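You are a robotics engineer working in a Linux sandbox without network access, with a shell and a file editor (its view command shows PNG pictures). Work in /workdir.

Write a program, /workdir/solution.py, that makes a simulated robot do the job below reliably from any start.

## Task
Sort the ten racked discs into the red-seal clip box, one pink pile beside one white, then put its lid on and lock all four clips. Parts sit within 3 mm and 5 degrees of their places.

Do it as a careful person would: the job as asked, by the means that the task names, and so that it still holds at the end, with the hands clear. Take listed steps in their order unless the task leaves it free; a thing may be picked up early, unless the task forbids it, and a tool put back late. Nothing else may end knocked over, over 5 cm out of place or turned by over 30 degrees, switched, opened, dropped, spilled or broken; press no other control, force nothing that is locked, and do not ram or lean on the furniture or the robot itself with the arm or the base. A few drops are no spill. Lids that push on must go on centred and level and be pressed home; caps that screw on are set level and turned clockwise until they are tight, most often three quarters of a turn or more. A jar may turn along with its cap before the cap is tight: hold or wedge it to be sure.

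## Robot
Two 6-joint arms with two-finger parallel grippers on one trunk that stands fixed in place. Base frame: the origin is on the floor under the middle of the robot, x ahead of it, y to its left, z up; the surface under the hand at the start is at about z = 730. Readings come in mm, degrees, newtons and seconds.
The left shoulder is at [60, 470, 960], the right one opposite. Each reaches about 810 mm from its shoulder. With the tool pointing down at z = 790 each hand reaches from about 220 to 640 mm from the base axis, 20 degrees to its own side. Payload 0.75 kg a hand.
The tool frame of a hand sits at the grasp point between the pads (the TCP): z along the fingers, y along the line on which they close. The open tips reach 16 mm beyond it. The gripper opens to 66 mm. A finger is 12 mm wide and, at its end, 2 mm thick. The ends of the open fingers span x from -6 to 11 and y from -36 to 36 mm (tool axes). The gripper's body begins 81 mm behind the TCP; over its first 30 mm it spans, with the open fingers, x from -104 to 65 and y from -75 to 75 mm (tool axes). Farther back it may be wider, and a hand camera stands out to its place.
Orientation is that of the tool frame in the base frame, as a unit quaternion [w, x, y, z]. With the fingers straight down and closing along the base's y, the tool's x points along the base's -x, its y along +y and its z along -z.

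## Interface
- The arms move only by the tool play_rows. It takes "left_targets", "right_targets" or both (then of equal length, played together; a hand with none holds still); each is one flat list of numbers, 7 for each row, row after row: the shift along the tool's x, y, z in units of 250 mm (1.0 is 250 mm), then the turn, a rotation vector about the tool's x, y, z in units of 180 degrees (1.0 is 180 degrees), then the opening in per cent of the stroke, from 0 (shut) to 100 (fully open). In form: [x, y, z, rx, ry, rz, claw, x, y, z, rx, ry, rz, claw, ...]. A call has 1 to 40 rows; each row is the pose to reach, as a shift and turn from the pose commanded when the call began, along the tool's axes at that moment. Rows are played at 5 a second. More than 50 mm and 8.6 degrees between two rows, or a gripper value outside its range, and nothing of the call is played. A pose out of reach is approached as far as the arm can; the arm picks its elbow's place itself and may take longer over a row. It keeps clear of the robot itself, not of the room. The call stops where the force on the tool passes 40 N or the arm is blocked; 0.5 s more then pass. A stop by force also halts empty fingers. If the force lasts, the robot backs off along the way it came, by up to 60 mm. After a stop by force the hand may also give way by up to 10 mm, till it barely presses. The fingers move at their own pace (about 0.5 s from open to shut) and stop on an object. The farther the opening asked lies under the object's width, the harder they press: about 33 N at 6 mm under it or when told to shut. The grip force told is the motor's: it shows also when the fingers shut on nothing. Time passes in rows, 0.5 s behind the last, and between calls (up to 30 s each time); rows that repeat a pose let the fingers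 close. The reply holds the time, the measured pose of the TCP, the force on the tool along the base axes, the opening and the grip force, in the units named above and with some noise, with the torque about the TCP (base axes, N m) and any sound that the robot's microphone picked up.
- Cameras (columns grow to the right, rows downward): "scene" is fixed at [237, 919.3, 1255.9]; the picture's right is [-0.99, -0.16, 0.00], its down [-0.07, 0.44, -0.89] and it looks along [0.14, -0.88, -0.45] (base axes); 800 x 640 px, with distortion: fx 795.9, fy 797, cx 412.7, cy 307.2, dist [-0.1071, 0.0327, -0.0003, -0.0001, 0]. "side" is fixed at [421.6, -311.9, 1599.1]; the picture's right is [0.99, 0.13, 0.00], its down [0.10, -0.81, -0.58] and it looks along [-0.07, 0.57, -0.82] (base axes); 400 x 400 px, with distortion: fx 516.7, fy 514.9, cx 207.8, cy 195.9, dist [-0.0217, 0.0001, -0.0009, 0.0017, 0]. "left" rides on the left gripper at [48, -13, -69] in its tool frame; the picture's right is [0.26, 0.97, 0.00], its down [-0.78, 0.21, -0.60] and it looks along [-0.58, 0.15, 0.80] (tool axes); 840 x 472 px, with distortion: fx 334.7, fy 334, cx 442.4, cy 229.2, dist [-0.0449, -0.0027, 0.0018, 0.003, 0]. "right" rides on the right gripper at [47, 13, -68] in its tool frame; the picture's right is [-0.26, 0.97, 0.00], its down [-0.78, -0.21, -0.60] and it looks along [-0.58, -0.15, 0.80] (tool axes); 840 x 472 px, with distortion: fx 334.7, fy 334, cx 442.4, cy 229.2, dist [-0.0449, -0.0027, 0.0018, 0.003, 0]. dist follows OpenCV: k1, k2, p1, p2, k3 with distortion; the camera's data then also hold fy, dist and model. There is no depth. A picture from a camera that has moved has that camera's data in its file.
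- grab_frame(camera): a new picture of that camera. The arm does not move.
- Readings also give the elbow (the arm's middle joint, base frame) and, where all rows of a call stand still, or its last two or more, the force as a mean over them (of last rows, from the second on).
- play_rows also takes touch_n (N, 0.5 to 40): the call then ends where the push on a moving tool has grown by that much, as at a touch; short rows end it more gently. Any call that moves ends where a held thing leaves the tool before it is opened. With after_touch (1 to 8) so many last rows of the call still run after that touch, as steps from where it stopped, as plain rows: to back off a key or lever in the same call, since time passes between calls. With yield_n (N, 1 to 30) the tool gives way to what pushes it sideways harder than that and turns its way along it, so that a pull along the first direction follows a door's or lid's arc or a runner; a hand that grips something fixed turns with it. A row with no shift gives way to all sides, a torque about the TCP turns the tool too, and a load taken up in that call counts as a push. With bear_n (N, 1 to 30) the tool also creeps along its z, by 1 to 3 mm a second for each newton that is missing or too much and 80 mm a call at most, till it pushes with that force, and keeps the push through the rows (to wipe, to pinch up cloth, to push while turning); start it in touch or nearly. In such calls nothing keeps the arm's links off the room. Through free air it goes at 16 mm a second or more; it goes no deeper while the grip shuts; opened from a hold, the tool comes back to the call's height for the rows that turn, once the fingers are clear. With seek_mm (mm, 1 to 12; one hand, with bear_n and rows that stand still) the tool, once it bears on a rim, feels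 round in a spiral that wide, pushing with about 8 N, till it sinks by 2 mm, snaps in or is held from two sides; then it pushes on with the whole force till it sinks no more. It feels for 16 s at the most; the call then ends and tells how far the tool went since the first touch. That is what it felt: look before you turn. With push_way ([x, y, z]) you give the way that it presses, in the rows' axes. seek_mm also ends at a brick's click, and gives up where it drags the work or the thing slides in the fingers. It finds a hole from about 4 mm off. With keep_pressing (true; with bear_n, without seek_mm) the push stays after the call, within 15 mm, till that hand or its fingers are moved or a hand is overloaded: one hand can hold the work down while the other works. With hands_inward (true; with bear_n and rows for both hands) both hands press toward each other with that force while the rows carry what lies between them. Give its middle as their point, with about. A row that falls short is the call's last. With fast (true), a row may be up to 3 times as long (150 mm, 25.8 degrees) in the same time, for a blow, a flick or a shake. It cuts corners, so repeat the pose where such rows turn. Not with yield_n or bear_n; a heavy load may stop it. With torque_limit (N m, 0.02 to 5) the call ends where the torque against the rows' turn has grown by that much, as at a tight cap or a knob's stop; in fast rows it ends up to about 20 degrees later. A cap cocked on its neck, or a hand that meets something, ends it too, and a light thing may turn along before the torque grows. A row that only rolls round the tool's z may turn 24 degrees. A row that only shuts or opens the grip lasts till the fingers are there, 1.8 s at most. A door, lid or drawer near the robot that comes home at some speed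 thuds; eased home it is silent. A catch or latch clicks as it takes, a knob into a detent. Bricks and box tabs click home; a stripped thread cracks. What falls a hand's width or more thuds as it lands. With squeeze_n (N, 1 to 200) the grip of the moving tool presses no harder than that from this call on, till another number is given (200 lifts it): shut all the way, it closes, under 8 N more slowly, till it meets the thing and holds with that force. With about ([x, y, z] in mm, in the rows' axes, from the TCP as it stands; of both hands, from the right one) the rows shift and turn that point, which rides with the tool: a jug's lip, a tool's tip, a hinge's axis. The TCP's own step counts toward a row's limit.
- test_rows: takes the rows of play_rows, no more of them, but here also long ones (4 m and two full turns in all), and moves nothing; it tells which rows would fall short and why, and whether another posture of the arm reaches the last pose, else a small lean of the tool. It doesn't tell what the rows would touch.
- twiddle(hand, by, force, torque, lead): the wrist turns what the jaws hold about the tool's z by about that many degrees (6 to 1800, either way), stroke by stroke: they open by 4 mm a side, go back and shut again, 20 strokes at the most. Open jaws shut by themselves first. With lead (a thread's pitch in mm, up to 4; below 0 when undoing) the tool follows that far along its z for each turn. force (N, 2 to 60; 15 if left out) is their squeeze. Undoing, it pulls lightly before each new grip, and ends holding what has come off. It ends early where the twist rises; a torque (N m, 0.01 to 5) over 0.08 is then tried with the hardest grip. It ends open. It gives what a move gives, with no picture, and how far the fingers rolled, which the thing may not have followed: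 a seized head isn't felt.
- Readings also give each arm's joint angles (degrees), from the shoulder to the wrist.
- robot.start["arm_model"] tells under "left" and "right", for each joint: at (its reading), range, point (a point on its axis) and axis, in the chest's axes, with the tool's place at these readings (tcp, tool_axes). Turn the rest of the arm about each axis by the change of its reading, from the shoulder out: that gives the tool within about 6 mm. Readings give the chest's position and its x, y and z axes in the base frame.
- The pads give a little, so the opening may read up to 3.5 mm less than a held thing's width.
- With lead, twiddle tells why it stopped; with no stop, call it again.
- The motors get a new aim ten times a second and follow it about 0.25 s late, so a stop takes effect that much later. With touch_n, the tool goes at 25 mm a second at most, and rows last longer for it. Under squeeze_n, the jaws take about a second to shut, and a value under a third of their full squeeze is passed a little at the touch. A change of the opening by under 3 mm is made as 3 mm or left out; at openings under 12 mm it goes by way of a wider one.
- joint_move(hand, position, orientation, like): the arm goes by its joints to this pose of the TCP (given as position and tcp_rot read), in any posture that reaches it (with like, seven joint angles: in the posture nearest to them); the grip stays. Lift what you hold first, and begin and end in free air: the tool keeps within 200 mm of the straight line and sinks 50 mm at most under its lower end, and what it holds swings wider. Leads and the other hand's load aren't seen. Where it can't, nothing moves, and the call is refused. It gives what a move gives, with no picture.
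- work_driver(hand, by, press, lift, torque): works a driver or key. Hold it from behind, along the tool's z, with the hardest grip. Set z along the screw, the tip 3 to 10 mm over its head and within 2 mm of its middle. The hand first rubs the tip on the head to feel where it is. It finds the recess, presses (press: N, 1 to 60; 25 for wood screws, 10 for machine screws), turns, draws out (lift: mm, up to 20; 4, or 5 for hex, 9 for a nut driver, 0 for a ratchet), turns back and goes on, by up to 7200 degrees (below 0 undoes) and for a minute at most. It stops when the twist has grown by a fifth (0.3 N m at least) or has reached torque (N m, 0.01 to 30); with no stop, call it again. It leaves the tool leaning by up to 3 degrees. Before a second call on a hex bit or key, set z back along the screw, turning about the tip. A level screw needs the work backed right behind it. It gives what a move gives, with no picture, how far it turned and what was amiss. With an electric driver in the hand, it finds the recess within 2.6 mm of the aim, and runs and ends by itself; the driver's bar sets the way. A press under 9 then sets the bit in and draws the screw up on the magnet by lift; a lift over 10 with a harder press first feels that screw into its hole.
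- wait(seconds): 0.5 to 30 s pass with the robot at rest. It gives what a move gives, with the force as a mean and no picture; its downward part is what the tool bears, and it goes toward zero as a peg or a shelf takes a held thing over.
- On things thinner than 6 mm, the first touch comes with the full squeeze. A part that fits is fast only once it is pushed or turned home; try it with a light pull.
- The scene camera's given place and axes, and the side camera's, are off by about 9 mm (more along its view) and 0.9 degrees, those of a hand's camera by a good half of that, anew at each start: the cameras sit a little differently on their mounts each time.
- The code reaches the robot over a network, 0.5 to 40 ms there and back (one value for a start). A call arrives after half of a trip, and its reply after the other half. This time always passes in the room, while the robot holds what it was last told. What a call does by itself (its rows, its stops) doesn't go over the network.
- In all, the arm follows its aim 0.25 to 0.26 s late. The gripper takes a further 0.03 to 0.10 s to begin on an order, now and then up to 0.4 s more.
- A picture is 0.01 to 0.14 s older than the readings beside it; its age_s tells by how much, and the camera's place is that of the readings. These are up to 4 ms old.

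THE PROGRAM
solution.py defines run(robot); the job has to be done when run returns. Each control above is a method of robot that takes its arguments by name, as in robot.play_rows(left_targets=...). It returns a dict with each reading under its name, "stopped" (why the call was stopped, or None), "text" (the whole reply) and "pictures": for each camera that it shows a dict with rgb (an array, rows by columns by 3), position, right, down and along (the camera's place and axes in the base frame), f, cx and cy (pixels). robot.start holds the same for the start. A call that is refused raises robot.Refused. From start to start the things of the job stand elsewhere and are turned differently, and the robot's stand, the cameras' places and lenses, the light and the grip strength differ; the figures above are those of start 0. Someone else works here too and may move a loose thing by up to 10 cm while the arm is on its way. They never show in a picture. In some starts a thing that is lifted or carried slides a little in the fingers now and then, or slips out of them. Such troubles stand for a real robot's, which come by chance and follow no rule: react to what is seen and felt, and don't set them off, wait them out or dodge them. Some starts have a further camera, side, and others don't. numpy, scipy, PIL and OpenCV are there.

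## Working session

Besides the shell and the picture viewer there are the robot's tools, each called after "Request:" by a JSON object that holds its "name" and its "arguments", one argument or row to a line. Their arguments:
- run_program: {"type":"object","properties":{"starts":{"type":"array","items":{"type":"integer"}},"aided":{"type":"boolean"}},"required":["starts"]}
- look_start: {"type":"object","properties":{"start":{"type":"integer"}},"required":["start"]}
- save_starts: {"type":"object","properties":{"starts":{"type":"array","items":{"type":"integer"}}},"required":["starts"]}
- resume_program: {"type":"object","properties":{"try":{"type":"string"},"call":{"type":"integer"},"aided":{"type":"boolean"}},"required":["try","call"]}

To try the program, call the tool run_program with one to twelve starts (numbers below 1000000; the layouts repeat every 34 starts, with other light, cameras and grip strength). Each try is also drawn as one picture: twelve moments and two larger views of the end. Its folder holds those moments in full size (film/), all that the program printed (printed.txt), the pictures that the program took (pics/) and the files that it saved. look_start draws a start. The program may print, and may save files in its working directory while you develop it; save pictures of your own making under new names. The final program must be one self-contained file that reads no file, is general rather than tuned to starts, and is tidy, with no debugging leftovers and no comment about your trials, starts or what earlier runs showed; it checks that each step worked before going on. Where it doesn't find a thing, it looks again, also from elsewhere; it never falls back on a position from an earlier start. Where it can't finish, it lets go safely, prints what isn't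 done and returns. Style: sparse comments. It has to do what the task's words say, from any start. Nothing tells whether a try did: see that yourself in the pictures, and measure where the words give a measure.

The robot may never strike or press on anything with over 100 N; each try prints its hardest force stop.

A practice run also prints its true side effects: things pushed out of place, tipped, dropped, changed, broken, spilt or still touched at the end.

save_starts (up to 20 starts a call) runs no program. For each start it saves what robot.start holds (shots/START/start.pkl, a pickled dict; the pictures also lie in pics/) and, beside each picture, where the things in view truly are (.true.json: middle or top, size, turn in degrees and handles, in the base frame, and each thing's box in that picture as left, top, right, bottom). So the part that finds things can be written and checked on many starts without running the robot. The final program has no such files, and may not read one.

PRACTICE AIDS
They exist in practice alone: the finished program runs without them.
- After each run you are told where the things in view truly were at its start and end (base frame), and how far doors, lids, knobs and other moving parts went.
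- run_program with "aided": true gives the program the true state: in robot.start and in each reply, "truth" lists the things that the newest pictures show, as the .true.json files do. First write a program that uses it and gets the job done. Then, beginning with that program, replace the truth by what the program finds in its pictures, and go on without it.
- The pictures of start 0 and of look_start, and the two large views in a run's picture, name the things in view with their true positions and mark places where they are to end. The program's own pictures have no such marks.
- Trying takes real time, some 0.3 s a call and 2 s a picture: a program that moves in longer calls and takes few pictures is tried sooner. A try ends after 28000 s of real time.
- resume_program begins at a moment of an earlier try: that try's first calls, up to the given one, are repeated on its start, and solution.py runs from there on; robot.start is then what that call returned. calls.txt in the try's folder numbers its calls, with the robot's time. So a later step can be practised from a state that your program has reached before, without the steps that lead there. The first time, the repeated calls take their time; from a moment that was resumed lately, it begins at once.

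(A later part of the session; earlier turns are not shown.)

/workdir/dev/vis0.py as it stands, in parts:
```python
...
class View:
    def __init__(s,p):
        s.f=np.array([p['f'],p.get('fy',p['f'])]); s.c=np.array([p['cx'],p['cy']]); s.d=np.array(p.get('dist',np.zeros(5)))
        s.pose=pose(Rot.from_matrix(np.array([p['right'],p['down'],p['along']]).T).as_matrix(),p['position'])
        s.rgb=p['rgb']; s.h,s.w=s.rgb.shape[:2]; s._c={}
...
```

View /workdir/dev/m.png

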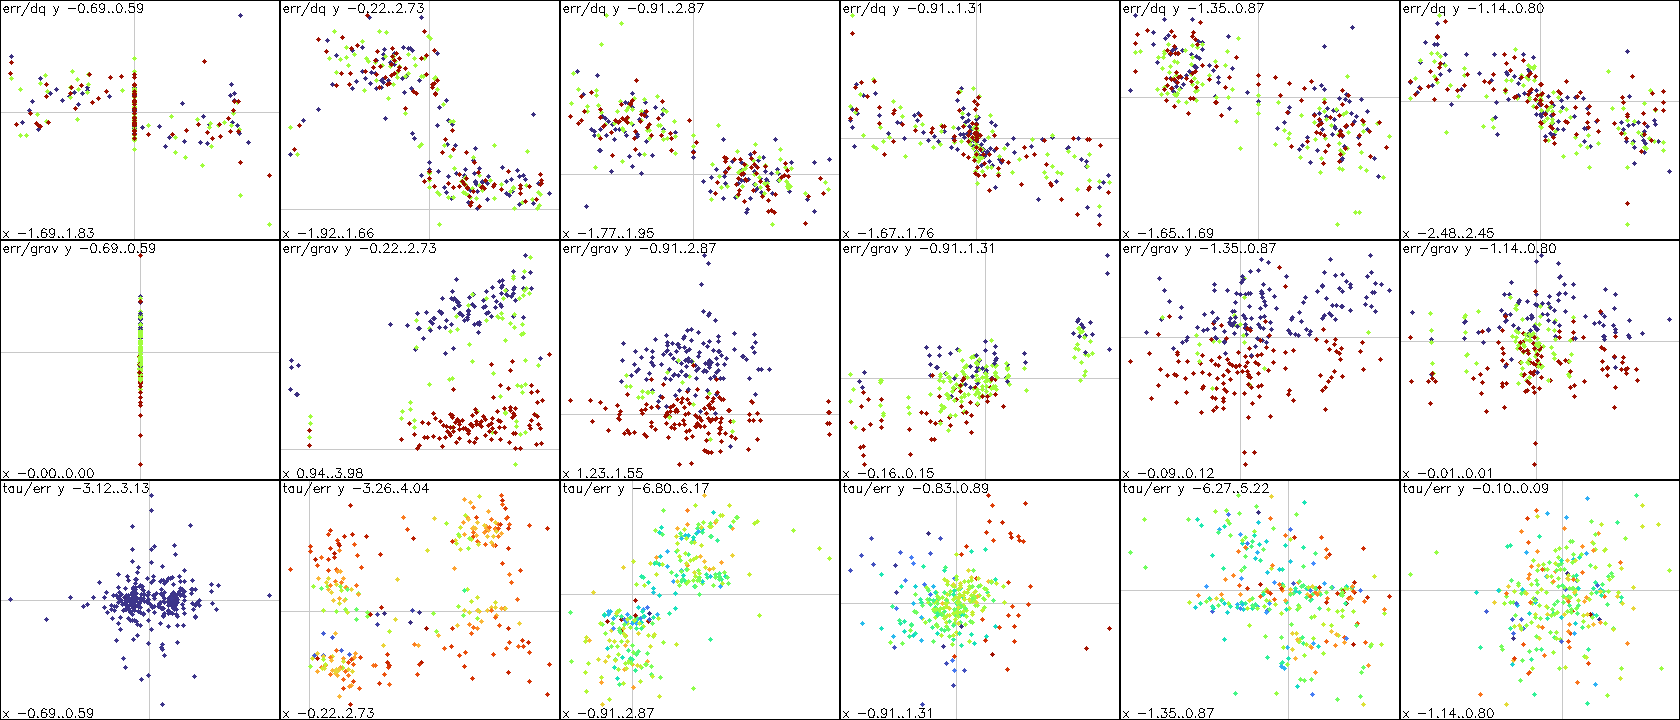

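```bash
mkdir -p /workdir/dev/src && cd /workdir/dev/src && cat > 00_head.py <<'E'
"""Sort the racked discs into the clip box, put its lid on and lock the clips.

Lengths are in mm, angles in degrees, poses are 4 x 4 matrices.
"""
import itertools

import cv2
import numpy as np
from scipy.ndimage import maximum_filter1d
from scipy.spatial.transform import Rotation

inv, norm = np.linalg.inv, np.linalg.norm
X, Y, Z = np.eye(3)
SIDES = ("left", "right")
TABLE = 730.0

DISC_R, DISC_T = 35.0, 1.2
SLOTS = (-72.0, -36.0, 0.0, 36.0, 72.0)
RACK = np.array([41.2, 90.3, 27.5])
DISC_IN_RACK = 45.0
BOX = np.array([79.5, 52.0, 60.0])
BOX_INSIDE = np.array([74.4, 46.9])
BOX_FLOOR = 2.0
# The lid's frame lies in the plane of its seal.
LID = np.array([82.5, 55.0])
LID_ON_BLOCK = 48.25


class Trouble(Exception):
    """A step could not be done."""


# ---------------------------------------------------------------- geometry

def turn(v):
    return Rotation.from_rotvec(np.radians(v)).as_matrix()


def rotvec(R):
    return Rotation.from_matrix(R[:3, :3]).as_rotvec(degrees=True)


def pose(R=np.eye(3), p=(0, 0, 0)):
    T = np.eye(4)
    T[:3, :3], T[:3, 3] = R, p
    return T


def shift(x, y, z):
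    return pose(p=(x, y, z))


def spin(x, y, z):
    return pose(turn((x, y, z)))


def twist(v):
    return pose(turn(v[3:]), v[:3])


def untwist(T):
    return np.r_[T[:3, 3], rotvec(T)]


def apply(T, P):
    return np.asarray(P, float) @ T[:3, :3].T + T[:3, 3]


def unit(v):
    return v / (norm(v, axis=-1, keepdims=True) + 1e-12)


def heading(T):
    return np.degrees(np.arctan2(T[1, 0], T[0, 0]))


def level(x, y, z, yaw):
    return pose(turn((0, 0, yaw)), (x, y, z))


def blend(A, B, t):
    R = A[:3, :3] @ turn(t * rotvec(inv(A) @ B))
    return pose(R, A[:3, 3] + t * (B[:3, 3] - A[:3, 3]))


def gap(A, B):
    return norm(A[:3, 3] - B[:3, 3]), norm(rotvec(inv(A) @ B))


DOWN = spin(0, 180, 0)
E
cat > 10_vision.py <<'E'


# ------------------------------------------------------------------ vision

class View:
    """A picture with its lens, the channels that show the things, and a mask."""

    def __init__(self, name, picture):
        self.name = name
        self.focal = np.array([picture["f"], picture.get("fy", picture["f"])])
        self.centre = np.array([picture["cx"], picture["cy"]])
        self.dist = np.array(picture.get("dist", np.zeros(5)), float)
        axes = np.array([picture["right"], picture["down"], picture["along"]]).T
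        self.given = pose(Rotation.from_matrix(axes).as_matrix(), picture["position"])
        self.pose = self.given
        self.rgb = cv2.GaussianBlur(np.asarray(picture["rgb"], np.float32), (0, 0), 0.8)
        r, g, b = cv2.split(self.rgb)
        total = r + g + b + 30
        light = np.log(total)
        red = 2 * (r - g - np.maximum(g - b, 0)) / total
        wood = 3 * (g - b) / total
        self.channels = {"light": light, "red": red, "wood": wood,
                         "any": cv2.merge([0.7 * light, red, wood])}
        self.clear = np.zeros(light.shape, np.uint8)
        self.clear[4:-4, 4:-4] = 1

    def project(self, P):
        """Pixels of points given in the camera's frame."""
        z = np.maximum(P[..., 2], 1)
        x, y = P[..., 0] / z, P[..., 1] / z
        r = np.minimum(x * x + y * y, 2.6 if self.name in SIDES else 0.8)
        k1, k2, p1, p2, k3 = self.dist
        g = 1 + r * (k1 + r * (k2 + r * k3))
        uv = np.stack([x * g + 2 * p1 * x * y + p2 * (r + 2 * x * x),
                       y * g + p1 * (r + 2 * y * y) + 2 * p2 * x * y], -1)
        return np.where(P[..., 2:] > 5, uv * self.focal + self.centre, -1000)

    def pixels(self, P):
        return self.project(apply(inv(self.pose), P))

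    def shows(self, uv):
        return sample(self.clear, uv, cv2.INTER_NEAREST, cv2.BORDER_CONSTANT) > 0

    def hide(self, P, margin=3):
        """Masks the convex hull of points given in the camera's frame."""
        P = P[P[:, 2] > 5]
        if len(P) > 2:
            hull = cv2.convexHull(np.clip(self.project(P), -4000, 4000).astype(np.int32))
            cv2.fillConvexPoly(self.clear, hull, 0)
            cv2.polylines(self.clear, [hull], True, 0, 2 * margin + 1)


def sample(image, uv, how=cv2.INTER_LINEAR, border=cv2.BORDER_REPLICATE):
    grid = uv.reshape(-1, uv.shape[-2], 2).astype(np.float32)
    out = cv2.remap(image, grid, None, how, borderMode=border)
    return out.reshape(uv.shape[:-1] + image.shape[2:])


class Edges:
    """Points on an outline, with tangents and directions to the brighter side."""

    def __init__(self, channel, points, tangents, inward):
        self.channel = channel
        self.points, self.tangents, self.inward = points, tangents, inward

    def only(self, keep):
        return Edges(self.channel, self.points[keep], self.tangents[keep], self.inward[keep])

    def moved(self, T):
        R = T[:3, :3].T
        return Edges(self.channel, apply(T, self.points), self.tangents @ R, self.inward @ R)


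class Match:
    """Edge strength across an outline, as seen with the thing at T in the camera's frame."""

    def __init__(self, view, edges, T, reach):
        seen = edges.moved(T)
        uv = view.project(seen.points)
        along = unit(view.project(seen.points + 0.1 * seen.tangents) - uv)
        normal = along[:, ::-1] * (-1, 1)
        normal *= np.sign(((view.project(seen.points + 0.1 * seen.inward) - uv) * normal).sum(1))[:, None]
        self.visible = view.shows(uv)
        self.offsets = np.arange(-reach, reach + 0.1, 0.5)
        line = uv[:, None] + np.arange(-reach - 1, reach + 1.1, 0.5)[:, None] * normal[:, None]
        profile = sum(sample(view.channels[edges.channel], line + k * along[:, None])
                      for k in (-1.5, 0, 1.5)) / 3
        step = profile[:, 4:] - profile[:, :-4]
        self.strength = (norm(step, axis=2) if step.ndim == 3 else step) * view.shows(line[:, 2:-2])
        slope = np.stack([((view.project(seen.points + 0.01 * e) - uv) * normal).sum(1) / 0.01
                          for e in np.eye(3)], 1)
        own = slope @ T[:3, :3]
        self.by_camera = -np.c_[slope, np.radians(np.cross(seen.points, slope))]
        self.by_thing = np.c_[own, np.radians(np.cross(edges.points, own))]

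        reach = max(reach, 2)
        i = (self.strength * np.exp(-0.5 * (self.offsets / reach) ** 2)).argmax(1)
        i = np.clip(i, 1, len(self.offsets) - 2)
        a, b, c = (self.strength[np.arange(len(i)), i + k] for k in (-1, 0, 1))
        self.error = self.offsets[i] + 0.5 * np.clip(0.5 * (a - c) / np.minimum(a - 2 * b + c, -1e-6), -1, 1)
        self.found = self.visible & (b >= a) & (b >= c) & (b > 0.035)
        self.weight = self.found * np.clip(b / 0.1, 0, 1) / (1 + (3 * self.error / reach) ** 2) ** 2
        self.good = self.found & (abs(self.error) < 1.2)
        self.uv, self.normal = uv, normal


def settle(matches, prior, start=None, spread=0.0):
    """Fits a state with covariance prior to the edges that matches(state, reach) yields.

    matches gives (Match, Jacobian) pairs. Returns the state, its covariance and the last pairs.
    """
    n = len(prior)
    state = np.zeros(n) if start is None else start
    root = np.linalg.cholesky(prior + 1e-9 * np.eye(n))
    for reach in (6, 4, 3, 2, 2) if spread < 6 else (9, 6, 4, 3, 2, 2):
        pairs = matches(state, reach)
        J = np.vstack([j for _, j in pairs]) @ root
        w = np.concatenate([m.weight for m, _ in pairs])
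        e = np.concatenate([m.error for m, _ in pairs])
        white = np.linalg.solve(root, state)
        cover = inv(np.eye(n) + J.T @ (J * w[:, None]))
        state = state + root @ cover @ (J.T @ (w * e) - white)
    return state, root @ cover @ root.T, matches(state, 2)


def gamble(matches, prior, state, rng, most=60):
    """Draws states from the prior and homes in on the one whose edges lie best on the picture's."""
    root = np.linalg.cholesky(prior + 1e-9 * np.eye(len(prior)))
    pairs = matches(state, 2)
    J = np.vstack([j[m.visible] for m, j in pairs]) @ root
    if len(J) < 8:
        return state, 0.0
    _, size, axes = np.linalg.svd(J / np.sqrt(len(J)), full_matrices=False)
    spread = norm(size)
    if spread < 1.2:
        return state, spread
    reach = int(min(most, 4 * spread + 3))
    pairs = matches(state, reach)
    merit = np.clip(np.vstack([m.strength[m.visible] for m, _ in pairs]) / 0.12, 0, 1)
    thin = slice(None, None, max(1, len(J) // 200))
    merit, J = merit[thin], J[thin]
    axes, size = axes[size > 0.4], size[size > 0.4]
    J, home = J @ axes.T, axes @ np.linalg.solve(root, state)
    rows = np.arange(len(J))
    best, width = np.zeros((1, len(axes))), 1.3 * size
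    for blur in (9, 5, 3, 1.5, 0.7):
        blur = min(blur, spread / 2)
        wide = maximum_filter1d(merit, int(2 * blur) * 2 + 1, axis=1)
        wide = np.pad(wide - wide.mean(1, keepdims=True), ((0, 0), (1, 1)))
        draws = best[rng.integers(len(best), size=4000 if spread > 6 else 800)]
        draws = np.vstack([best, draws + rng.normal(size=draws.shape) * width / size])
        index = np.clip(np.rint(2 * (draws @ J.T + reach)) + 1, 0, wide.shape[1] - 1).astype(int)
        score = wide[rows, index].sum(1) - 0.5 * ((draws + home) ** 2).sum(1)
        best, width = draws[np.argsort(-score)[:25]], np.minimum(size, 0.6 * blur)
    return state + root @ axes.T @ best[0], spread


def agreement(pairs):
    """The share of the visible outline that lies on edges, and how many of its points do."""
    good = sum(int(m.good.sum()) for m, _ in pairs)
    return good / max(1, sum(int(m.visible.sum()) for m, _ in pairs)), good


def fit_pose(view, outline, T, sigma, rng=None):
    """Fits the pose T of a thing in the camera's frame; sigma is its doubt along its own axes."""
    def matches(state, reach):
        U = T @ twist(state)
        return [(m, m.by_thing) for m in (Match(view, e, U, reach) for e in outline(inv(U)[:3, 3]))]

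    prior = np.diag(np.square(sigma, dtype=float))
    state, spread = gamble(matches, prior, np.zeros(6), rng) if rng else (None, 0.0)
    state, cover, pairs = settle(matches, prior, state, spread)
    return (T @ twist(state), *agreement(pairs), np.sqrt(np.diag(cover)))


# ---------------------------------------------------------------- outlines

def ring(hx, hy, radius):
    points, normals = [], []
    for k in range(4):
        a, b = (hx, hy) if k % 2 == 0 else (hy, hx)
        R = turn((0, 0, 90 * k))
        for t in np.linspace(-1, 1, 14 if k % 2 == 0 else 20):
            points.append(R @ (a, t * (b - radius - 2), 0))
            normals.append(R[:, 0])
        for t in (22.5, 45, 67.5):
            d = turn((0, 0, t))[:, 0]
            points.append(R @ ((a - radius, b - radius, 0) + radius * d))
            normals.append(R @ d)
    return np.array(points), np.array(normals)


def band(channel, outer, inner):
    """Outline of a bright band; each border is half length, half width, radius, top, bottom."""
    borders = [(*ring(*size[:3]), size[3], size[4], sign) for size, sign in ((outer, 1), (inner, -1))]

    def outline(eye):
        parts = []
        for P, N, top, bottom, sign in borders:
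            height = np.where(((eye - P) * N).sum(1) * sign > 0, bottom, top)
            parts.append((P + height[:, None] * Z, np.cross(Z, N), -sign * N))
        return [Edges(channel, *map(np.vstack, zip(*parts)))]
    return outline


rim_outline = band("light", (79.5, 52.0, 12.2, 58.3, 56.5), (74.4, 46.9, 9.4, 60.4, 55.0))
seal_outline = band("red", (79.8, 52.4, 13.2, 0, 0), (73.4, 46.2, 9.2, 0.1, -0.2))


def disc_outline(eye):
    """A disc lies in the xz plane of its frame."""
    a = np.radians(np.arange(4, 360, 8))
    out = np.c_[np.cos(a), 0 * a, np.sin(a)]
    P = DISC_R * out
    face = np.sign(eye[1]) * np.where(((eye - P) * out).sum(1) > 0, -1, 1)
    return [Edges("any", P + face[:, None] * DISC_T / 2 * Y, np.cross(Y, out), -out)]


def slot_pose(slot):
    return shift(0, SLOTS[slot], DISC_IN_RACK)


def behind_discs(eye, P, slots, margin=2.0):
    hidden = np.zeros(len(P), bool)
    for slot in slots:
        t = (SLOTS[slot] - P[:, 1]) / (eye[1] - P[:, 1] + 1e-9)
        hit = P + t[:, None] * (eye - P) - (0, SLOTS[slot], DISC_IN_RACK)
        hidden |= (t > 0) & (t < 1) & (abs(P[:, 1] - SLOTS[slot]) > 5) & (norm(hit, axis=1) < DISC_R + margin)
    return hidden


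def rack_outline(eye, slots):
    parts = []
    for k in range(4):
        a, b = RACK[:2] if k % 2 == 0 else RACK[1::-1]
        out, along, _ = turn((0, 0, 90 * k)).T
        near = eye @ out > a
        t = np.linspace(-0.92, 0.92, 28 if k % 2 == 0 else 16)[:, None]
        parts.append((a * out + t * b * along + (0 if near else RACK[2]) * Z,
                      0 * t + along, 0 * t + (Z if near else -out)))
    wood = Edges("wood", *map(np.vstack, zip(*parts)))
    return [wood.only(~behind_discs(eye, wood.points, slots))]


def racked_disc_outline(eye, slot, slots):
    """What shows of a disc in its slot; eye and outline are in the disc's frame."""
    edges = disc_outline(eye)[0]
    P = apply(slot_pose(slot), edges.points)
    keep = (P[:, 2] > RACK[2] + 3) & ~behind_discs(apply(slot_pose(slot), eye), P, slots)
    return [edges.only(keep)] if keep.any() else []


# Three straight edges of the finger on the tool's +y side, with the jaws shut.
FINGER_LINES = (((8.06, 3.07, 14.83), (15.14, 18.25, -20.21), 14, (-0.7, -0.7, -0.3)),
                ((6.0, 0.04, 16.83), (0.0, 0.17, 16.75), 5, (0, 1, -0.3)),
                ((-3.71, 0.54, 11.86), (-23.95, 6.14, -44.22), 22, (0.6, 1, 0)))
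FINGER_HULLS = (np.array([(x, y, z) for x in (-2.5, 8.5) for y, z in ((-0.5, 17.5), (2.5, 17.5))]
                         + [(x, y, -21) for x in (-17, 16) for y in (3, 19)]),
                np.array([(x, y, z) for y in (4, 28) for x, z in
                          ((15, -21), (25, -33), (30, -44), (29, -54), (24, -62), (-30, -60), (-26, -46))]
                         + [(-17, 3, -21), (-17, 19, -21), (16, 3, -21), (16, 19, -21)], float))
TIP = np.array([2.9, 0.0, 16.6])


def finger_outline(opening):
    parts = []
    for (a, b, n, inward), sign in itertools.product(FINGER_LINES, (1, -1)):
        t, mirror = np.linspace(0, 1, n)[:, None], np.array([1, sign, 1])
        way = np.subtract(b, a)
        parts.append(((a + t * way + opening / 2 * Y) * mirror, 0 * t + unit(way) * mirror,
                      0 * t - np.multiply(inward, mirror)))
    return Edges("light", *map(np.vstack, zip(*parts)))


def fit_mount(shots, mount):
    """The hand camera's true pose on the tool, from (view, opening) pairs that show the fingers."""
    across, along = np.arange(-13, 13.1, 1.3), np.arange(-26, 26.1, 2.0)
    moves = np.stack(np.meshgrid(across, across, along), -1).reshape(-1, 3)
    score = 0
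    for view, opening in shots:
        edges = finger_outline(opening)
        normal = Match(view, edges, inv(mount), 2).normal
        uv = view.project(apply(inv(mount), edges.points) - moves[:, None])
        light = cv2.GaussianBlur(view.channels["light"], (0, 0), 2.5)
        score += np.clip(sample(light, uv + 4 * normal) - sample(light, uv - 4 * normal), -0.4, 0.4).mean(1)

    def matches(state, reach):
        found = [Match(v, finger_outline(o), inv(mount @ twist(state)), reach) for v, o in shots]
        return [(m, m.by_camera) for m in found]

    prior = np.diag(np.square([5, 5, 9, 0.5, 0.5, 0.5])) * 4
    state, _, pairs = settle(matches, prior, np.r_[moves[score.argmax()], 0, 0, 0], 9)
    return mount @ twist(state), agreement(pairs)[0]
E
cat > 20_arm.py <<'E'


# -------------------------------------------------------------------- arms

UPPER, FORE, HAND, KINK = np.hypot(300, 60), 300.0, 200.0, np.degrees(np.arctan2(60, 300))
STROKE = 66.0
JOINT_LOW = np.array([-170, -95, 22, -165, 14, -166])
JOINT_HIGH = np.array([170, 72 + KINK, 160, 165, 118, 166])


def about(axis, angle):
    c, s = np.cos(np.radians(angle)), np.sin(np.radians(angle))
    return np.array([[c, 0, s], [0, 1, 0], [-s, 0, c]] if axis == "y" else [[c, -s, 0], [s, c, 0], [0, 0, 1]])


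class Arm:
    """Kinematics of one arm, and what is known of how it differs from its readings."""

    def __init__(self, side, start):
        self.side = side
        self.shoulder = np.add(start["chest position"], start["arm_model"][side]["point"][1])
        self.read(start)
        self.command = self.joints.copy()
        self.asked = self.opening
        self.given_mount = inv(self.forward(self.joints)) @ View(side, start["pictures"][side]).given
        self.mount = self.given_mount
        self.error = np.zeros(12)
        self.trim = np.zeros((2, 6))
        self.in_step = False

    def read(self, reply):
        w, x, y, z = reply[self.side + "_tcp_rot"]
        T = pose(Rotation.from_quat([x, y, z, w]).as_matrix(), reply[self.side + "_position"])
        self.joints = self.inverse(T)
        self.opening = reply[self.side + "_gripper_width"]
        self.force = np.array(reply[self.side + "_wrist_force"])

    def elbow(self, q):
        return self.shoulder + about("z", q[0]) @ about("y", q[1])[:, 2] * UPPER

    def forward(self, q):
        R = about("z", q[0]) @ about("y", q[1] + q[2])
        wrist = self.elbow(q) + R[:, 2] * FORE
        R = R @ about("z", q[3]) @ about("y", q[4]) @ about("z", q[5])
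        return pose(R, wrist + R[:, 2] * HAND)

    def inverse(self, T):
        """Joint angles with the elbow up; out of reach, those of the stretched arm."""
        w = T[:3, 3] - T[:3, 2] * HAND - self.shoulder
        waist, out = np.degrees(np.arctan2(w[1], w[0])), np.hypot(w[0], w[1])
        bend = np.arccos(np.clip((w @ w - UPPER ** 2 - FORE ** 2) / (2 * UPPER * FORE), -1, 1))
        lean = np.arctan2(out, w[2]) - np.arctan2(FORE * np.sin(bend), UPPER + FORE * np.cos(bend))
        M = (about("z", waist) @ about("y", np.degrees(lean + bend))).T @ T[:3, :3]
        return np.r_[waist, np.degrees([lean, bend, np.arctan2(M[1, 2], M[0, 2]),
                                        np.arccos(np.clip(M[2, 2], -1, 1)), np.arctan2(M[2, 1], -M[2, 0])])]

    @property
    def offset(self):
        return self.error[:6] + self.error[6:]

    @property
    def tool(self):
        return self.forward(self.joints + self.offset)

    def aim(self, T):
        """The readings at which the tool truly has pose T."""
        return self.inverse(T) - self.offset

    def lags(self, q):
        """How far each joint rests from its command after turning forward, and after turning back."""
        def energy(q):
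            T = self.forward(q)
            return 1.2 * self.elbow(q)[2] + 0.5 * apply(T, (0, 0, -HAND))[2] + 0.9 * apply(T, (-8, 0, -110))[2]

        rest = energy(q)
        load = np.array([rest - energy(q + 0.01 * e) for e in np.eye(6)]) / np.radians(0.01) / 300
        middle = np.array([0, 0.22, 0.16, 0, -0.05, 0]) + load * (0, 0.31, 0.21, 2.6, 1.5, 0)
        play = np.array([0.17, 0.4, 0.5, 0.25, 0.27, 0.2]) + load * (0, 0.13, 0, 0, 0, 0)
        return np.array([middle - play, middle + play]) + self.trim

    def commands(self, path):
        """Commands that lead the sticky joints along a path of readings."""
        q, command, out = self.joints.copy(), self.command.copy(), []
        for i, goal in enumerate(path):
            if i % 4 == 0 or i == len(path) - 1:
                lags = self.lags(goal)
            moves = abs(goal - q) > 0.03
            command = np.where(moves, goal - np.where(goal > q, lags[0], lags[1]), command)
            q = np.where(moves, goal, q)
            out.append(command)
        return out

    def rows(self, commands, openings):
        home = inv(self.forward(self.command))
        rows = []
        for q, opening in zip(commands, openings):
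            step = untwist(home @ self.forward(q))
            rows += [*step[:3] / 250, *step[3:] / 180, np.clip(100 * opening / STROKE, 0, 100)]
        return [float(v) for v in rows]
E
cat > 30_world.py <<'E'


# ------------------------------------------------------------------- world

OFFSET_DOUBT = np.array([1.8, 1.2, 1.5, 3.5, 4.0, 3.0])
PLAY_DOUBT = np.array([0.22, 0.15, 0.18, 0.3, 0.3, 0.3])
RESTING = np.array([1, 1, 0.01, 0.01, 0.01, 0.6])


class Thing:
    def __init__(self, kind):
        self.kind, self.pose = kind, None
        self.slots = list(range(len(SLOTS))) if kind == "rack" else []
        self.height = TABLE + (LID_ON_BLOCK if kind == "lid" else 0)
        self.share, self.count, self.visible = 0.0, 0, 0

    def outline(self, eye):
        if self.kind == "rack":
            return rack_outline(eye, self.slots)
        return rim_outline(eye) if self.kind == "box" else seal_outline(eye)


class World:
    """A Kalman filter over the arms' joint errors, the fixed cameras and the things."""

    def __init__(self, arms):
        self.arms = arms
        self.racks = [Thing("rack"), Thing("rack")]
        self.box, self.lid = Thing("box"), Thing("lid")
        self.things = self.racks + [self.box, self.lid]
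        self.fixed = {}
        self.rng = np.random.default_rng(0)
        self.block, first = {}, 0
        for key in [*SIDES, "scene", "side", *self.things]:
            self.block[key] = slice(first, first + (12 if key in SIDES else 6))
            first = self.block[key].stop
        self.cover = np.zeros((first, first))
        for side in SIDES:
            self.doubt(side, np.r_[OFFSET_DOUBT, PLAY_DOUBT])
        for name in ("scene", "side"):
            self.doubt(name, (6, 6, 12, 0.7, 0.7, 0.7))

    def doubt(self, key, sigma):
        self.cover[self.block[key], self.block[key]] += np.diag(np.square(sigma))

    def place(self, thing, T, sigma):
        thing.pose = T
        self.cover[self.block[thing]] = self.cover[:, self.block[thing]] = 0
        self.doubt(thing, sigma)

    def travelled(self, arm, angles):
        """The play in a joint is forgotten as it turns."""
        keep = np.exp(-abs(angles) / (1.5, 4, 4, 8, 8, 8))
        fade = np.ones(len(self.cover))
        fade[self.block[arm.side]][6:] = keep
        self.cover *= np.outer(fade, fade)
        self.doubt(arm.side, np.r_[np.zeros(6), PLAY_DOUBT * np.sqrt(1 - keep ** 2)])
        arm.error[6:] *= keep

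    def camera(self, view, state):
        """The camera's pose at this state, and its change with the state."""
        block = self.block[view.name]
        slope = np.zeros((6, len(state)))
        if view.name not in SIDES:
            slope[:, block] = np.eye(6)
            return self.fixed.setdefault(view.name, view.given) @ twist(state[block]), slope
        arm = self.arms[view.name]
        q = arm.inverse(view.given @ inv(arm.given_mount)) + arm.offset + state[block][:6] + state[block][6:]
        T = arm.forward(q) @ arm.mount
        steps = [untwist(inv(T) @ arm.forward(q + 0.01 * e) @ arm.mount) / 0.01 for e in np.eye(6)]
        slope[:, block] = np.array(steps + steps).T
        return T, slope

    def predict(self, view):
        view.pose = self.camera(view, np.zeros(len(self.cover)))[0]

    def matcher(self, view, things):
        def matches(state, reach):
            camera, slope = self.camera(view, state)
            pairs = []
            for thing in things:
                T = inv(camera) @ thing.pose @ twist(state[self.block[thing]])
                for edges in thing.outline(inv(T)[:3, 3]):
                    match = Match(view, edges, T, reach)
                    match.thing, J = thing, match.by_camera @ slope
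                    J[:, self.block[thing]] = match.by_thing
                    pairs.append((match, J))
            return pairs
        return matches

    def fit(self, view, things):
        matches = self.matcher(view, things)
        state, spread = gamble(matches, self.cover, np.zeros(len(self.cover)), self.rng)
        tries = [settle(matches, self.cover, state, spread)]
        for _ in range(3 if spread > 10 else 0):
            if agreement(tries[-1][2])[0] > 0.75:
                break
            again = gamble(matches, self.cover, tries[-1][0] * self.rng.integers(2), self.rng)[0]
            tries.append(settle(matches, self.cover, again, spread))
        state, cover, pairs = max(tries, key=lambda t: agreement(t[2])[1])
        for thing in things:
            own = [(m, J) for m, J in pairs if m.thing is thing]
            thing.share, thing.count = agreement(own)
            thing.visible = sum(int(m.visible.sum()) for m, _ in own)
        return state, cover

    def update(self, view, things=None):
        """Takes in a picture; things that do not lie on its edges are left out. Returns the others."""
        things = [t for t in things or self.things if t.pose is not None]
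        for thing in things:
            self.doubt(thing, 0.15 * RESTING)
        while things:
            state, cover = self.fit(view, things)
            bad = [t for t in things if t.visible and t.share < 0.45]
            if not bad:
                self.accept(state, cover)
                break
            things.remove(min(bad, key=lambda t: t.share))
        self.predict(view)
        return [t for t in things if t.count >= 20]

    def accept(self, state, cover):
        self.cover = (cover + cover.T) / 2
        for side, arm in self.arms.items():
            arm.error += state[self.block[side]]
        for name in self.fixed:
            self.fixed[name] = self.fixed[name] @ twist(state[self.block[name]])
        for thing in self.things:
            if thing.pose is not None:
                thing.pose = thing.pose @ twist(state[self.block[thing]])

    def search(self, view, thing, near=None):
        """Looks for a thing all over the table, or round a place. Gives (count, share, pose), best first."""
        cell = 2.0
        middle, half = ((430, 110), 215) if near is None else (near[:2], 125)
        axis = (np.arange(2 * half + 1) - half) * cell
        gx, gy = np.meshgrid(axis, axis)
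        if thing.kind == "rack":
            channel, heights, size = "wood", (TABLE, TABLE + RACK[2]), RACK[:2]
        elif thing.kind == "box":
            channel, heights, size = "light", (TABLE + 57.5,), (77, 49.5)
        else:
            channel, heights, size = "red", (thing.height,), (76.6, 49.3)
        layers = []
        for z in heights:
            uv = view.pixels(np.stack([gx + middle[0], gy + middle[1], 0 * gx + z], -1))
            layer = cv2.GaussianBlur(sample(view.channels[channel], uv), (0, 0), 0.7)
            layers.append(np.where(view.shows(uv), layer, np.nan).astype(np.float32))
        peaks = []
        for yaw in range(0, 180, 3):
            R = about("z", yaw)[:2, :2]
            warp = np.c_[R, half - R @ (half, half)]
            maps = [cv2.warpAffine(m, warp, m.shape, flags=cv2.INTER_LINEAR | cv2.WARP_INVERSE_MAP,
                                   borderValue=np.nan) for m in layers]
            eye = R.T @ (view.pose[:2, 3] - middle)
            score = 0
            for k, sign in itertools.product((0, 1), (1, -1)):
                if thing.kind == "rack":
                    low, high = (np.roll(m, 2 * sign, 1 - k) - np.roll(m, -2 * sign, 1 - k) for m in maps)
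                    edge = np.where((eye[k] - (gx, gy)[k]) * sign > 0, low, high)
                else:
                    edge = maps[0] - np.maximum(np.roll(maps[0], 3, 1 - k), np.roll(maps[0], -3, 1 - k))
                edge = np.nan_to_num(np.clip(edge / 0.1, -0.3, 1))
                length = int(2 * (size[1 - k] - 8) / cell) | 1
                line = cv2.blur(edge, (1, length) if k == 0 else (length, 1))
                line = cv2.dilate(line, np.ones((1, 3) if k == 0 else (3, 1)))
                score = score + np.roll(line, -sign * round(size[k] / cell), 1 - k)
            for _ in range(3):
                row, col = np.unravel_index(score.argmax(), score.shape)
                peaks.append((score[row, col], *(R @ (axis[col], axis[row]) + middle), yaw))
                score[max(row - 12, 0):row + 13, max(col - 12, 0):col + 13] = -9
        tried, found = [], []
        for _, x, y, yaw in sorted(peaks, reverse=True):
            if len(tried) == 7:
                break
            if not (180 < x < 720) or any(np.hypot(x - a, y - b) < 20 and abs((yaw - c + 90) % 180 - 90) < 20
                                          for a, b, c in tried):
                continue
            tried.append((x, y, yaw))
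            T, share, count, _ = fit_pose(view, thing.outline, inv(view.pose) @ level(x, y, thing.height, yaw),
                                          (4, 4, 3, 1, 1, 3), self.rng)
            T = view.pose @ T
            ray = T[:3, 3] - view.pose[:3, 3]
            place = T[:3, 3] + ray * (thing.height - T[2, 3]) / ray[2]
            found.append((count, share, level(*place, heading(T))))
        return sorted(found, key=lambda f: -f[0] * f[1])
E
cd /workdir && cat > dev/load.py <<'E'
import glob,pickle,json,time,sys
for _f in sorted(glob.glob('/workdir/dev/src/*.py')): exec(compile(open(_f).read(),_f,'exec'))
np.set_printoptions(precision=2,suppress=True,linewidth=170)
def start(s): return pickle.load(open(f'/workdir/shots/{s}/start.pkl','rb'))
def layout(s):
    th={}
    for f in glob.glob(f'/workdir/shots/{s%34}/pics/*.true.json'):
        for t in json.load(open(f))['things']: th[(t['name'],tuple(t['centre']))]=t
    th=list(th.values()); o={}
    for k,n,z in(('box','red-seal clip box',TABLE),('lid','red-seal lid',TABLE+LID_ON_BLOCK)):
        t=[t for t in th if t['name']==n][0]; o[k]=level(*t['centre'][:2],z,t['yaw'])
    ds=[t for t in th if t['name']=='greeting disc']; ds.sort(key=lambda t:-t['centre'][1])
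    o['racks']=[level(*np.mean([t['centre'][:2] for t in g],0),TABLE,g[0]['yaw']) for g in(ds[:5],ds[5:])]
    return o
def perr(T,U): return np.r_[T[:2,3]-U[:2,3],(heading(T)-heading(U)+90)%180-90]
E
cat > dev/t_search.py <<'E'
exec(open('/workdir/dev/load.py').read())
for s in range(int(sys.argv[1]),int(sys.argv[2])):
    st=start(s); L=layout(s); arms={h:Arm(h,st) for h in SIDES}; w=World(arms); out=[]
    t0=time.time()
    for cam in('scene','side'):
        v=View(cam,st['pictures'][cam]); w.predict(v); out.append('|')
        for th,Ts in((w.racks[0],L['racks']),(w.box,[L['box']]),(w.lid,[L['lid']])):
            f=w.search(v,th); ok=lambda c,T:norm(perr(c[2],T)[:2])<45 and abs(perr(c[2],T)[2])<5
            for T in Ts:
                g=[c for c in f if ok(c,T)]; out.append(f'{g[0][0]:3d}/{g[0][1]:.2f}' if g else '  ----  ')
            b=[c for c in f if not any(ok(c,T) for T in Ts)]
            out.append(f'({b[0][0]:3d}/{b[0][1]:.2f})' if b else '(        )')
    print(f'{s:2d}',*out,round(time.time()-t0,1))
E
export OMP_NUM_THREADS=1 OPENBLAS_NUM_THREADS=1; python3 dev/t_search.py 0 20 > /tmp/a & python3 dev/t_search.py 20 40 > /tmp/b; wait; cat /tmp/a /tmp/b
```

```text
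 0 |  38/0.76  39/0.48 ( 33/0.46) 120/0.75 ( 73/0.46) 117/0.73 ( 53/0.33) |  47/0.62  48/0.55 ( 31/0.35) 118/0.74 ( 65/0.41)  86/0.54 ( 44/0.28) 2.3
 1 |  61/0.69  59/0.68 ( 63/0.72) 125/0.78 ( 63/0.39)  77/0.48 ( 44/0.28) |  43/0.49  45/0.53 ( 29/0.40) 139/0.87 (100/0.62) 134/0.84 ( 47/0.29) 2.3
 2 |   ----    39/0.74 ( 28/0.55)  76/0.47 ( 48/0.30)  73/0.46 ( 49/0.31) |  52/0.76  55/0.82 ( 21/0.34) 127/0.79 (109/0.68) 149/0.93 ( 47/0.29) 2.2
 3 |  48/0.56   ----   ( 25/0.30) 106/0.66 ( 74/0.46)   ----   ( 94/0.59) |  68/0.77  55/0.62 ( 32/0.36) 111/0.69 ( 85/0.53)  72/0.45 ( 36/0.23) 2.2
 4 |  50/0.66  65/0.74 ( 42/0.49)  88/0.55 ( 48/0.30) 112/0.70 ( 48/0.30) |  59/0.77  54/0.70 ( 26/0.31) 140/0.88 ( 66/0.41) 110/0.69 ( 44/0.28) 2.2
 5 |  33/0.47  39/0.68 ( 31/0.62)  85/0.53 ( 50/0.31)  91/0.57 ( 32/0.20) |  55/0.63  43/0.49 ( 44/0.50) 150/0.94 ( 97/0.61) 117/0.73 ( 47/0.29) 2.3
 6 |  55/0.75  46/0.87 ( 28/0.52) 134/0.84 ( 88/0.55)  92/0.57 ( 39/0.24) |  51/0.60  49/0.73 ( 42/0.57) 130/0.81 ( 74/0.46)  86/0.54 ( 43/0.27) 2.2
 7 |   ----    51/0.61 ( 30/0.34) 116/0.72 ( 60/0.38)  87/0.54 ( 46/0.29) |  17/0.28  42/0.82 ( 25/0.50) 121/0.76 ( 94/0.59)  73/0.46 ( 44/0.28) 2.2
 8 |  19/0.24  37/0.47 ( 29/0.56)  90/0.56 ( 40/0.25)  96/0.60 ( 45/0.28) |  52/0.67  56/0.71 ( 32/0.37) 145/0.91 ( 64/0.40) 117/0.73 ( 45/0.28) 2.2
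 9 |  73/0.83   ----   ( 45/0.52) 116/0.72 ( 93/0.58)  87/0.54 ( 26/0.16) |  36/0.42  52/0.61 ( 38/0.43) 139/0.87 ( 91/0.57)  96/0.60 ( 34/0.21) 2.2
10 |  47/0.84  50/0.64 ( 27/0.50) 118/0.74 ( 81/0.51) 121/0.76 ( 53/0.33) |  46/0.88  38/0.76 ( 27/0.54) 141/0.88 ( 60/0.38)  77/0.48 ( 38/0.24) 2.2
11 |   ----    41/0.48 ( 29/0.57)  55/0.34 ( 51/0.32) 111/0.69 ( 45/0.28) |  59/0.79  63/0.73 ( 31/0.42) 129/0.81 ( 82/0.51)  98/0.61 ( 48/0.30) 2.2
12 |  57/0.66  60/0.70 ( 36/0.43) 114/0.71 ( 72/0.45) 118/0.74 ( 50/0.31) |  61/0.87  70/0.81 ( 44/0.59) 138/0.86 ( 62/0.39)  73/0.46 ( 40/0.25) 2.2
13 |  49/0.74  36/0.41 ( 38/0.44)  93/0.58 ( 79/0.49) 109/0.68 ( 50/0.31) |  53/0.77  45/0.90 ( 29/0.55) 139/0.87 ( 63/0.39)  90/0.56 ( 32/0.20) 2.2
14 |  35/0.66   ----   ( 41/0.47)   ----   ( 93/0.58) 114/0.71 (117/0.73) |  63/0.73  41/0.67 ( 43/0.49) 138/0.86 (100/0.62) 126/0.79 ( 47/0.29) 2.2
15 |   ----    45/0.58 ( 28/0.55)   ----   ( 63/0.39)  89/0.56 ( 46/0.29) |  59/0.75  71/0.81 ( 35/0.40) 134/0.84 ( 89/0.56) 116/0.72 ( 52/0.33) 2.3
16 |  30/0.34  64/0.75 ( 31/0.58) 106/0.66 ( 66/0.41)  93/0.58 ( 40/0.25) |  66/0.78  62/0.72 ( 32/0.44) 155/0.97 (111/0.69) 121/0.76 ( 48/0.30) 2.2
17 |  47/0.59  31/0.40 ( 37/0.43)  90/0.56 ( 71/0.44)  41/0.26 ( 32/0.20) |  54/0.61  44/0.53 ( 44/0.50) 139/0.87 ( 70/0.44)  63/0.39 ( 28/0.17) 2.5
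18 |  71/0.82  46/0.81 ( 37/0.43) 111/0.69 ( 72/0.45) 130/0.81 ( 54/0.34) |  59/0.81  31/0.62 ( 35/0.40) 139/0.87 ( 62/0.39)  72/0.45 ( 38/0.24) 2.5
19 |  33/0.38  53/0.61 ( 42/0.49)  86/0.54 ( 50/0.31)  67/0.42 ( 33/0.21) |   ----    34/0.68 ( 27/0.46) 142/0.89 ( 99/0.62)  79/0.49 ( 40/0.25) 2.5
20 |  34/0.39  48/0.56 ( 26/0.51)  92/0.57 ( 47/0.29)  95/0.59 ( 50/0.31) |  35/0.56  33/0.66 ( 22/0.43) 134/0.84 (100/0.62)  90/0.56 ( 36/0.23) 2.4
21 |  47/0.82   ----   ( 22/0.44) 100/0.62 ( 54/0.34)  95/0.59 ( 46/0.29) |  56/0.67  43/0.64 ( 42/0.48) 120/0.75 ( 72/0.45) 120/0.75 ( 46/0.29) 2.5
22 |  40/0.59  22/0.25 ( 21/0.42)  78/0.49 ( 85/0.53) 100/0.62 ( 44/0.28) |  50/0.78  36/0.63 ( 29/0.56) 130/0.81 ( 74/0.46)  60/0.38 ( 34/0.21) 2.3
23 |  37/0.70  57/0.69 ( 33/0.63) 124/0.78 ( 65/0.41) 112/0.70 ( 50/0.31) |  53/0.60  45/0.54 ( 35/0.48)  73/0.46 ( 90/0.56)  95/0.59 ( 41/0.26) 2.3
24 |   ----    56/0.64 ( 46/0.53)   ----   (101/0.63)  49/0.31 ( 35/0.22) |  30/0.60  39/0.65 ( 42/0.84) 142/0.89 ( 68/0.42)  97/0.61 ( 45/0.28) 2.2
25 |  50/0.66  24/0.30 ( 27/0.53) 102/0.64 ( 64/0.40)   ----   (100/0.62) |  38/0.62  34/0.68 ( 33/0.55) 140/0.88 ( 63/0.39)  91/0.57 ( 37/0.23) 2.3
26 |  65/0.76  38/0.47 ( 26/0.50) 127/0.79 ( 60/0.38) 112/0.70 ( 55/0.34) |  55/0.70  59/0.81 ( 34/0.40) 123/0.77 ( 62/0.39)  68/0.42 ( 23/0.14) 2.3
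27 |  40/0.56   ----   ( 34/0.40)   ----   ( 49/0.31)  87/0.54 ( 50/0.31) |  69/0.78  65/0.75 (  8/0.16) 147/0.92 ( 78/0.49)  98/0.61 ( 39/0.24) 2.3
28 |  53/0.62  70/0.80 ( 32/0.48) 104/0.65 ( 64/0.40) 103/0.64 ( 52/0.33) |  49/0.56  35/0.40 ( 39/0.44) 118/0.74 ( 81/0.51) 115/0.72 ( 43/0.27) 2.4
29 |  36/0.47  44/0.85 ( 40/0.45) 127/0.79 ( 73/0.46) 122/0.76 ( 51/0.32) |  60/0.68  50/0.83 ( 39/0.45) 139/0.87 ( 81/0.51) 112/0.70 ( 45/0.28) 2.2
30 |  40/0.47  55/0.62 ( 33/0.38) 109/0.68 ( 47/0.29) 107/0.67 ( 44/0.28) |  41/0.49  60/0.68 ( 37/0.51) 135/0.84 ( 71/0.44) 105/0.66 ( 50/0.31) 2.0
31 |  64/0.74   ----   ( 35/0.40)  99/0.62 ( 53/0.33)  92/0.57 ( 41/0.26) |  42/0.84  43/0.67 ( 27/0.43) 123/0.77 ( 70/0.44)  73/0.46 ( 36/0.23) 2.3
32 |  67/0.79  21/0.29 ( 41/0.47) 110/0.69 ( 82/0.51) 130/0.81 ( 58/0.36) |  54/0.68  43/0.49 ( 31/0.42) 137/0.86 ( 82/0.51) 100/0.62 ( 37/0.23) 2.1
33 |   ----    34/0.52 ( 22/0.25) 107/0.67 ( 82/0.51) 106/0.66 ( 41/0.26) |  42/0.67  37/0.43 ( 21/0.36) 131/0.82 ( 68/0.42)  94/0.59 ( 35/0.22) 2.2
34 |  39/0.74   ----   ( 44/0.51)  88/0.55 ( 92/0.57) 126/0.79 ( 48/0.30) |  48/0.58  65/0.74 ( 25/0.28)   ----   ( 68/0.42)  72/0.45 ( 40/0.25) 2.1
35 |  41/0.76  28/0.35 ( 27/0.32) 108/0.68 ( 63/0.39) 111/0.69 ( 48/0.30) |  68/0.78  59/0.77 ( 41/0.47) 159/0.99 (112/0.70) 105/0.66 ( 42/0.26) 2.2
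36 |  32/0.57  22/0.41 ( 34/0.44) 100/0.62 ( 68/0.42) 119/0.74 ( 49/0.31) |  44/0.88  36/0.49 ( 21/0.36) 127/0.79 ( 77/0.48)  69/0.43 ( 35/0.22) 2.4
37 |  56/0.69  59/0.68 ( 41/0.47) 123/0.77 ( 52/0.33) 105/0.66 ( 43/0.27) |  67/0.77  64/0.73 ( 35/0.61) 145/0.91 ( 60/0.38)  46/0.29 ( 30/0.19) 2.3
38 |  57/0.70  41/0.53 ( 34/0.40) 120/0.75 ( 56/0.35) 119/0.74 ( 50/0.31) |  44/0.50  63/0.76 ( 38/0.45) 139/0.87 ( 70/0.44)  77/0.48 ( 35/0.22) 2.3
39 |  59/0.68  45/0.52 ( 32/0.36) 114/0.71 ( 79/0.49) 106/0.66 ( 51/0.32) |  36/0.63  33/0.57 ( 27/0.54) 132/0.82 ( 57/0.36)  82/0.51 ( 41/0.26) 2.3
```

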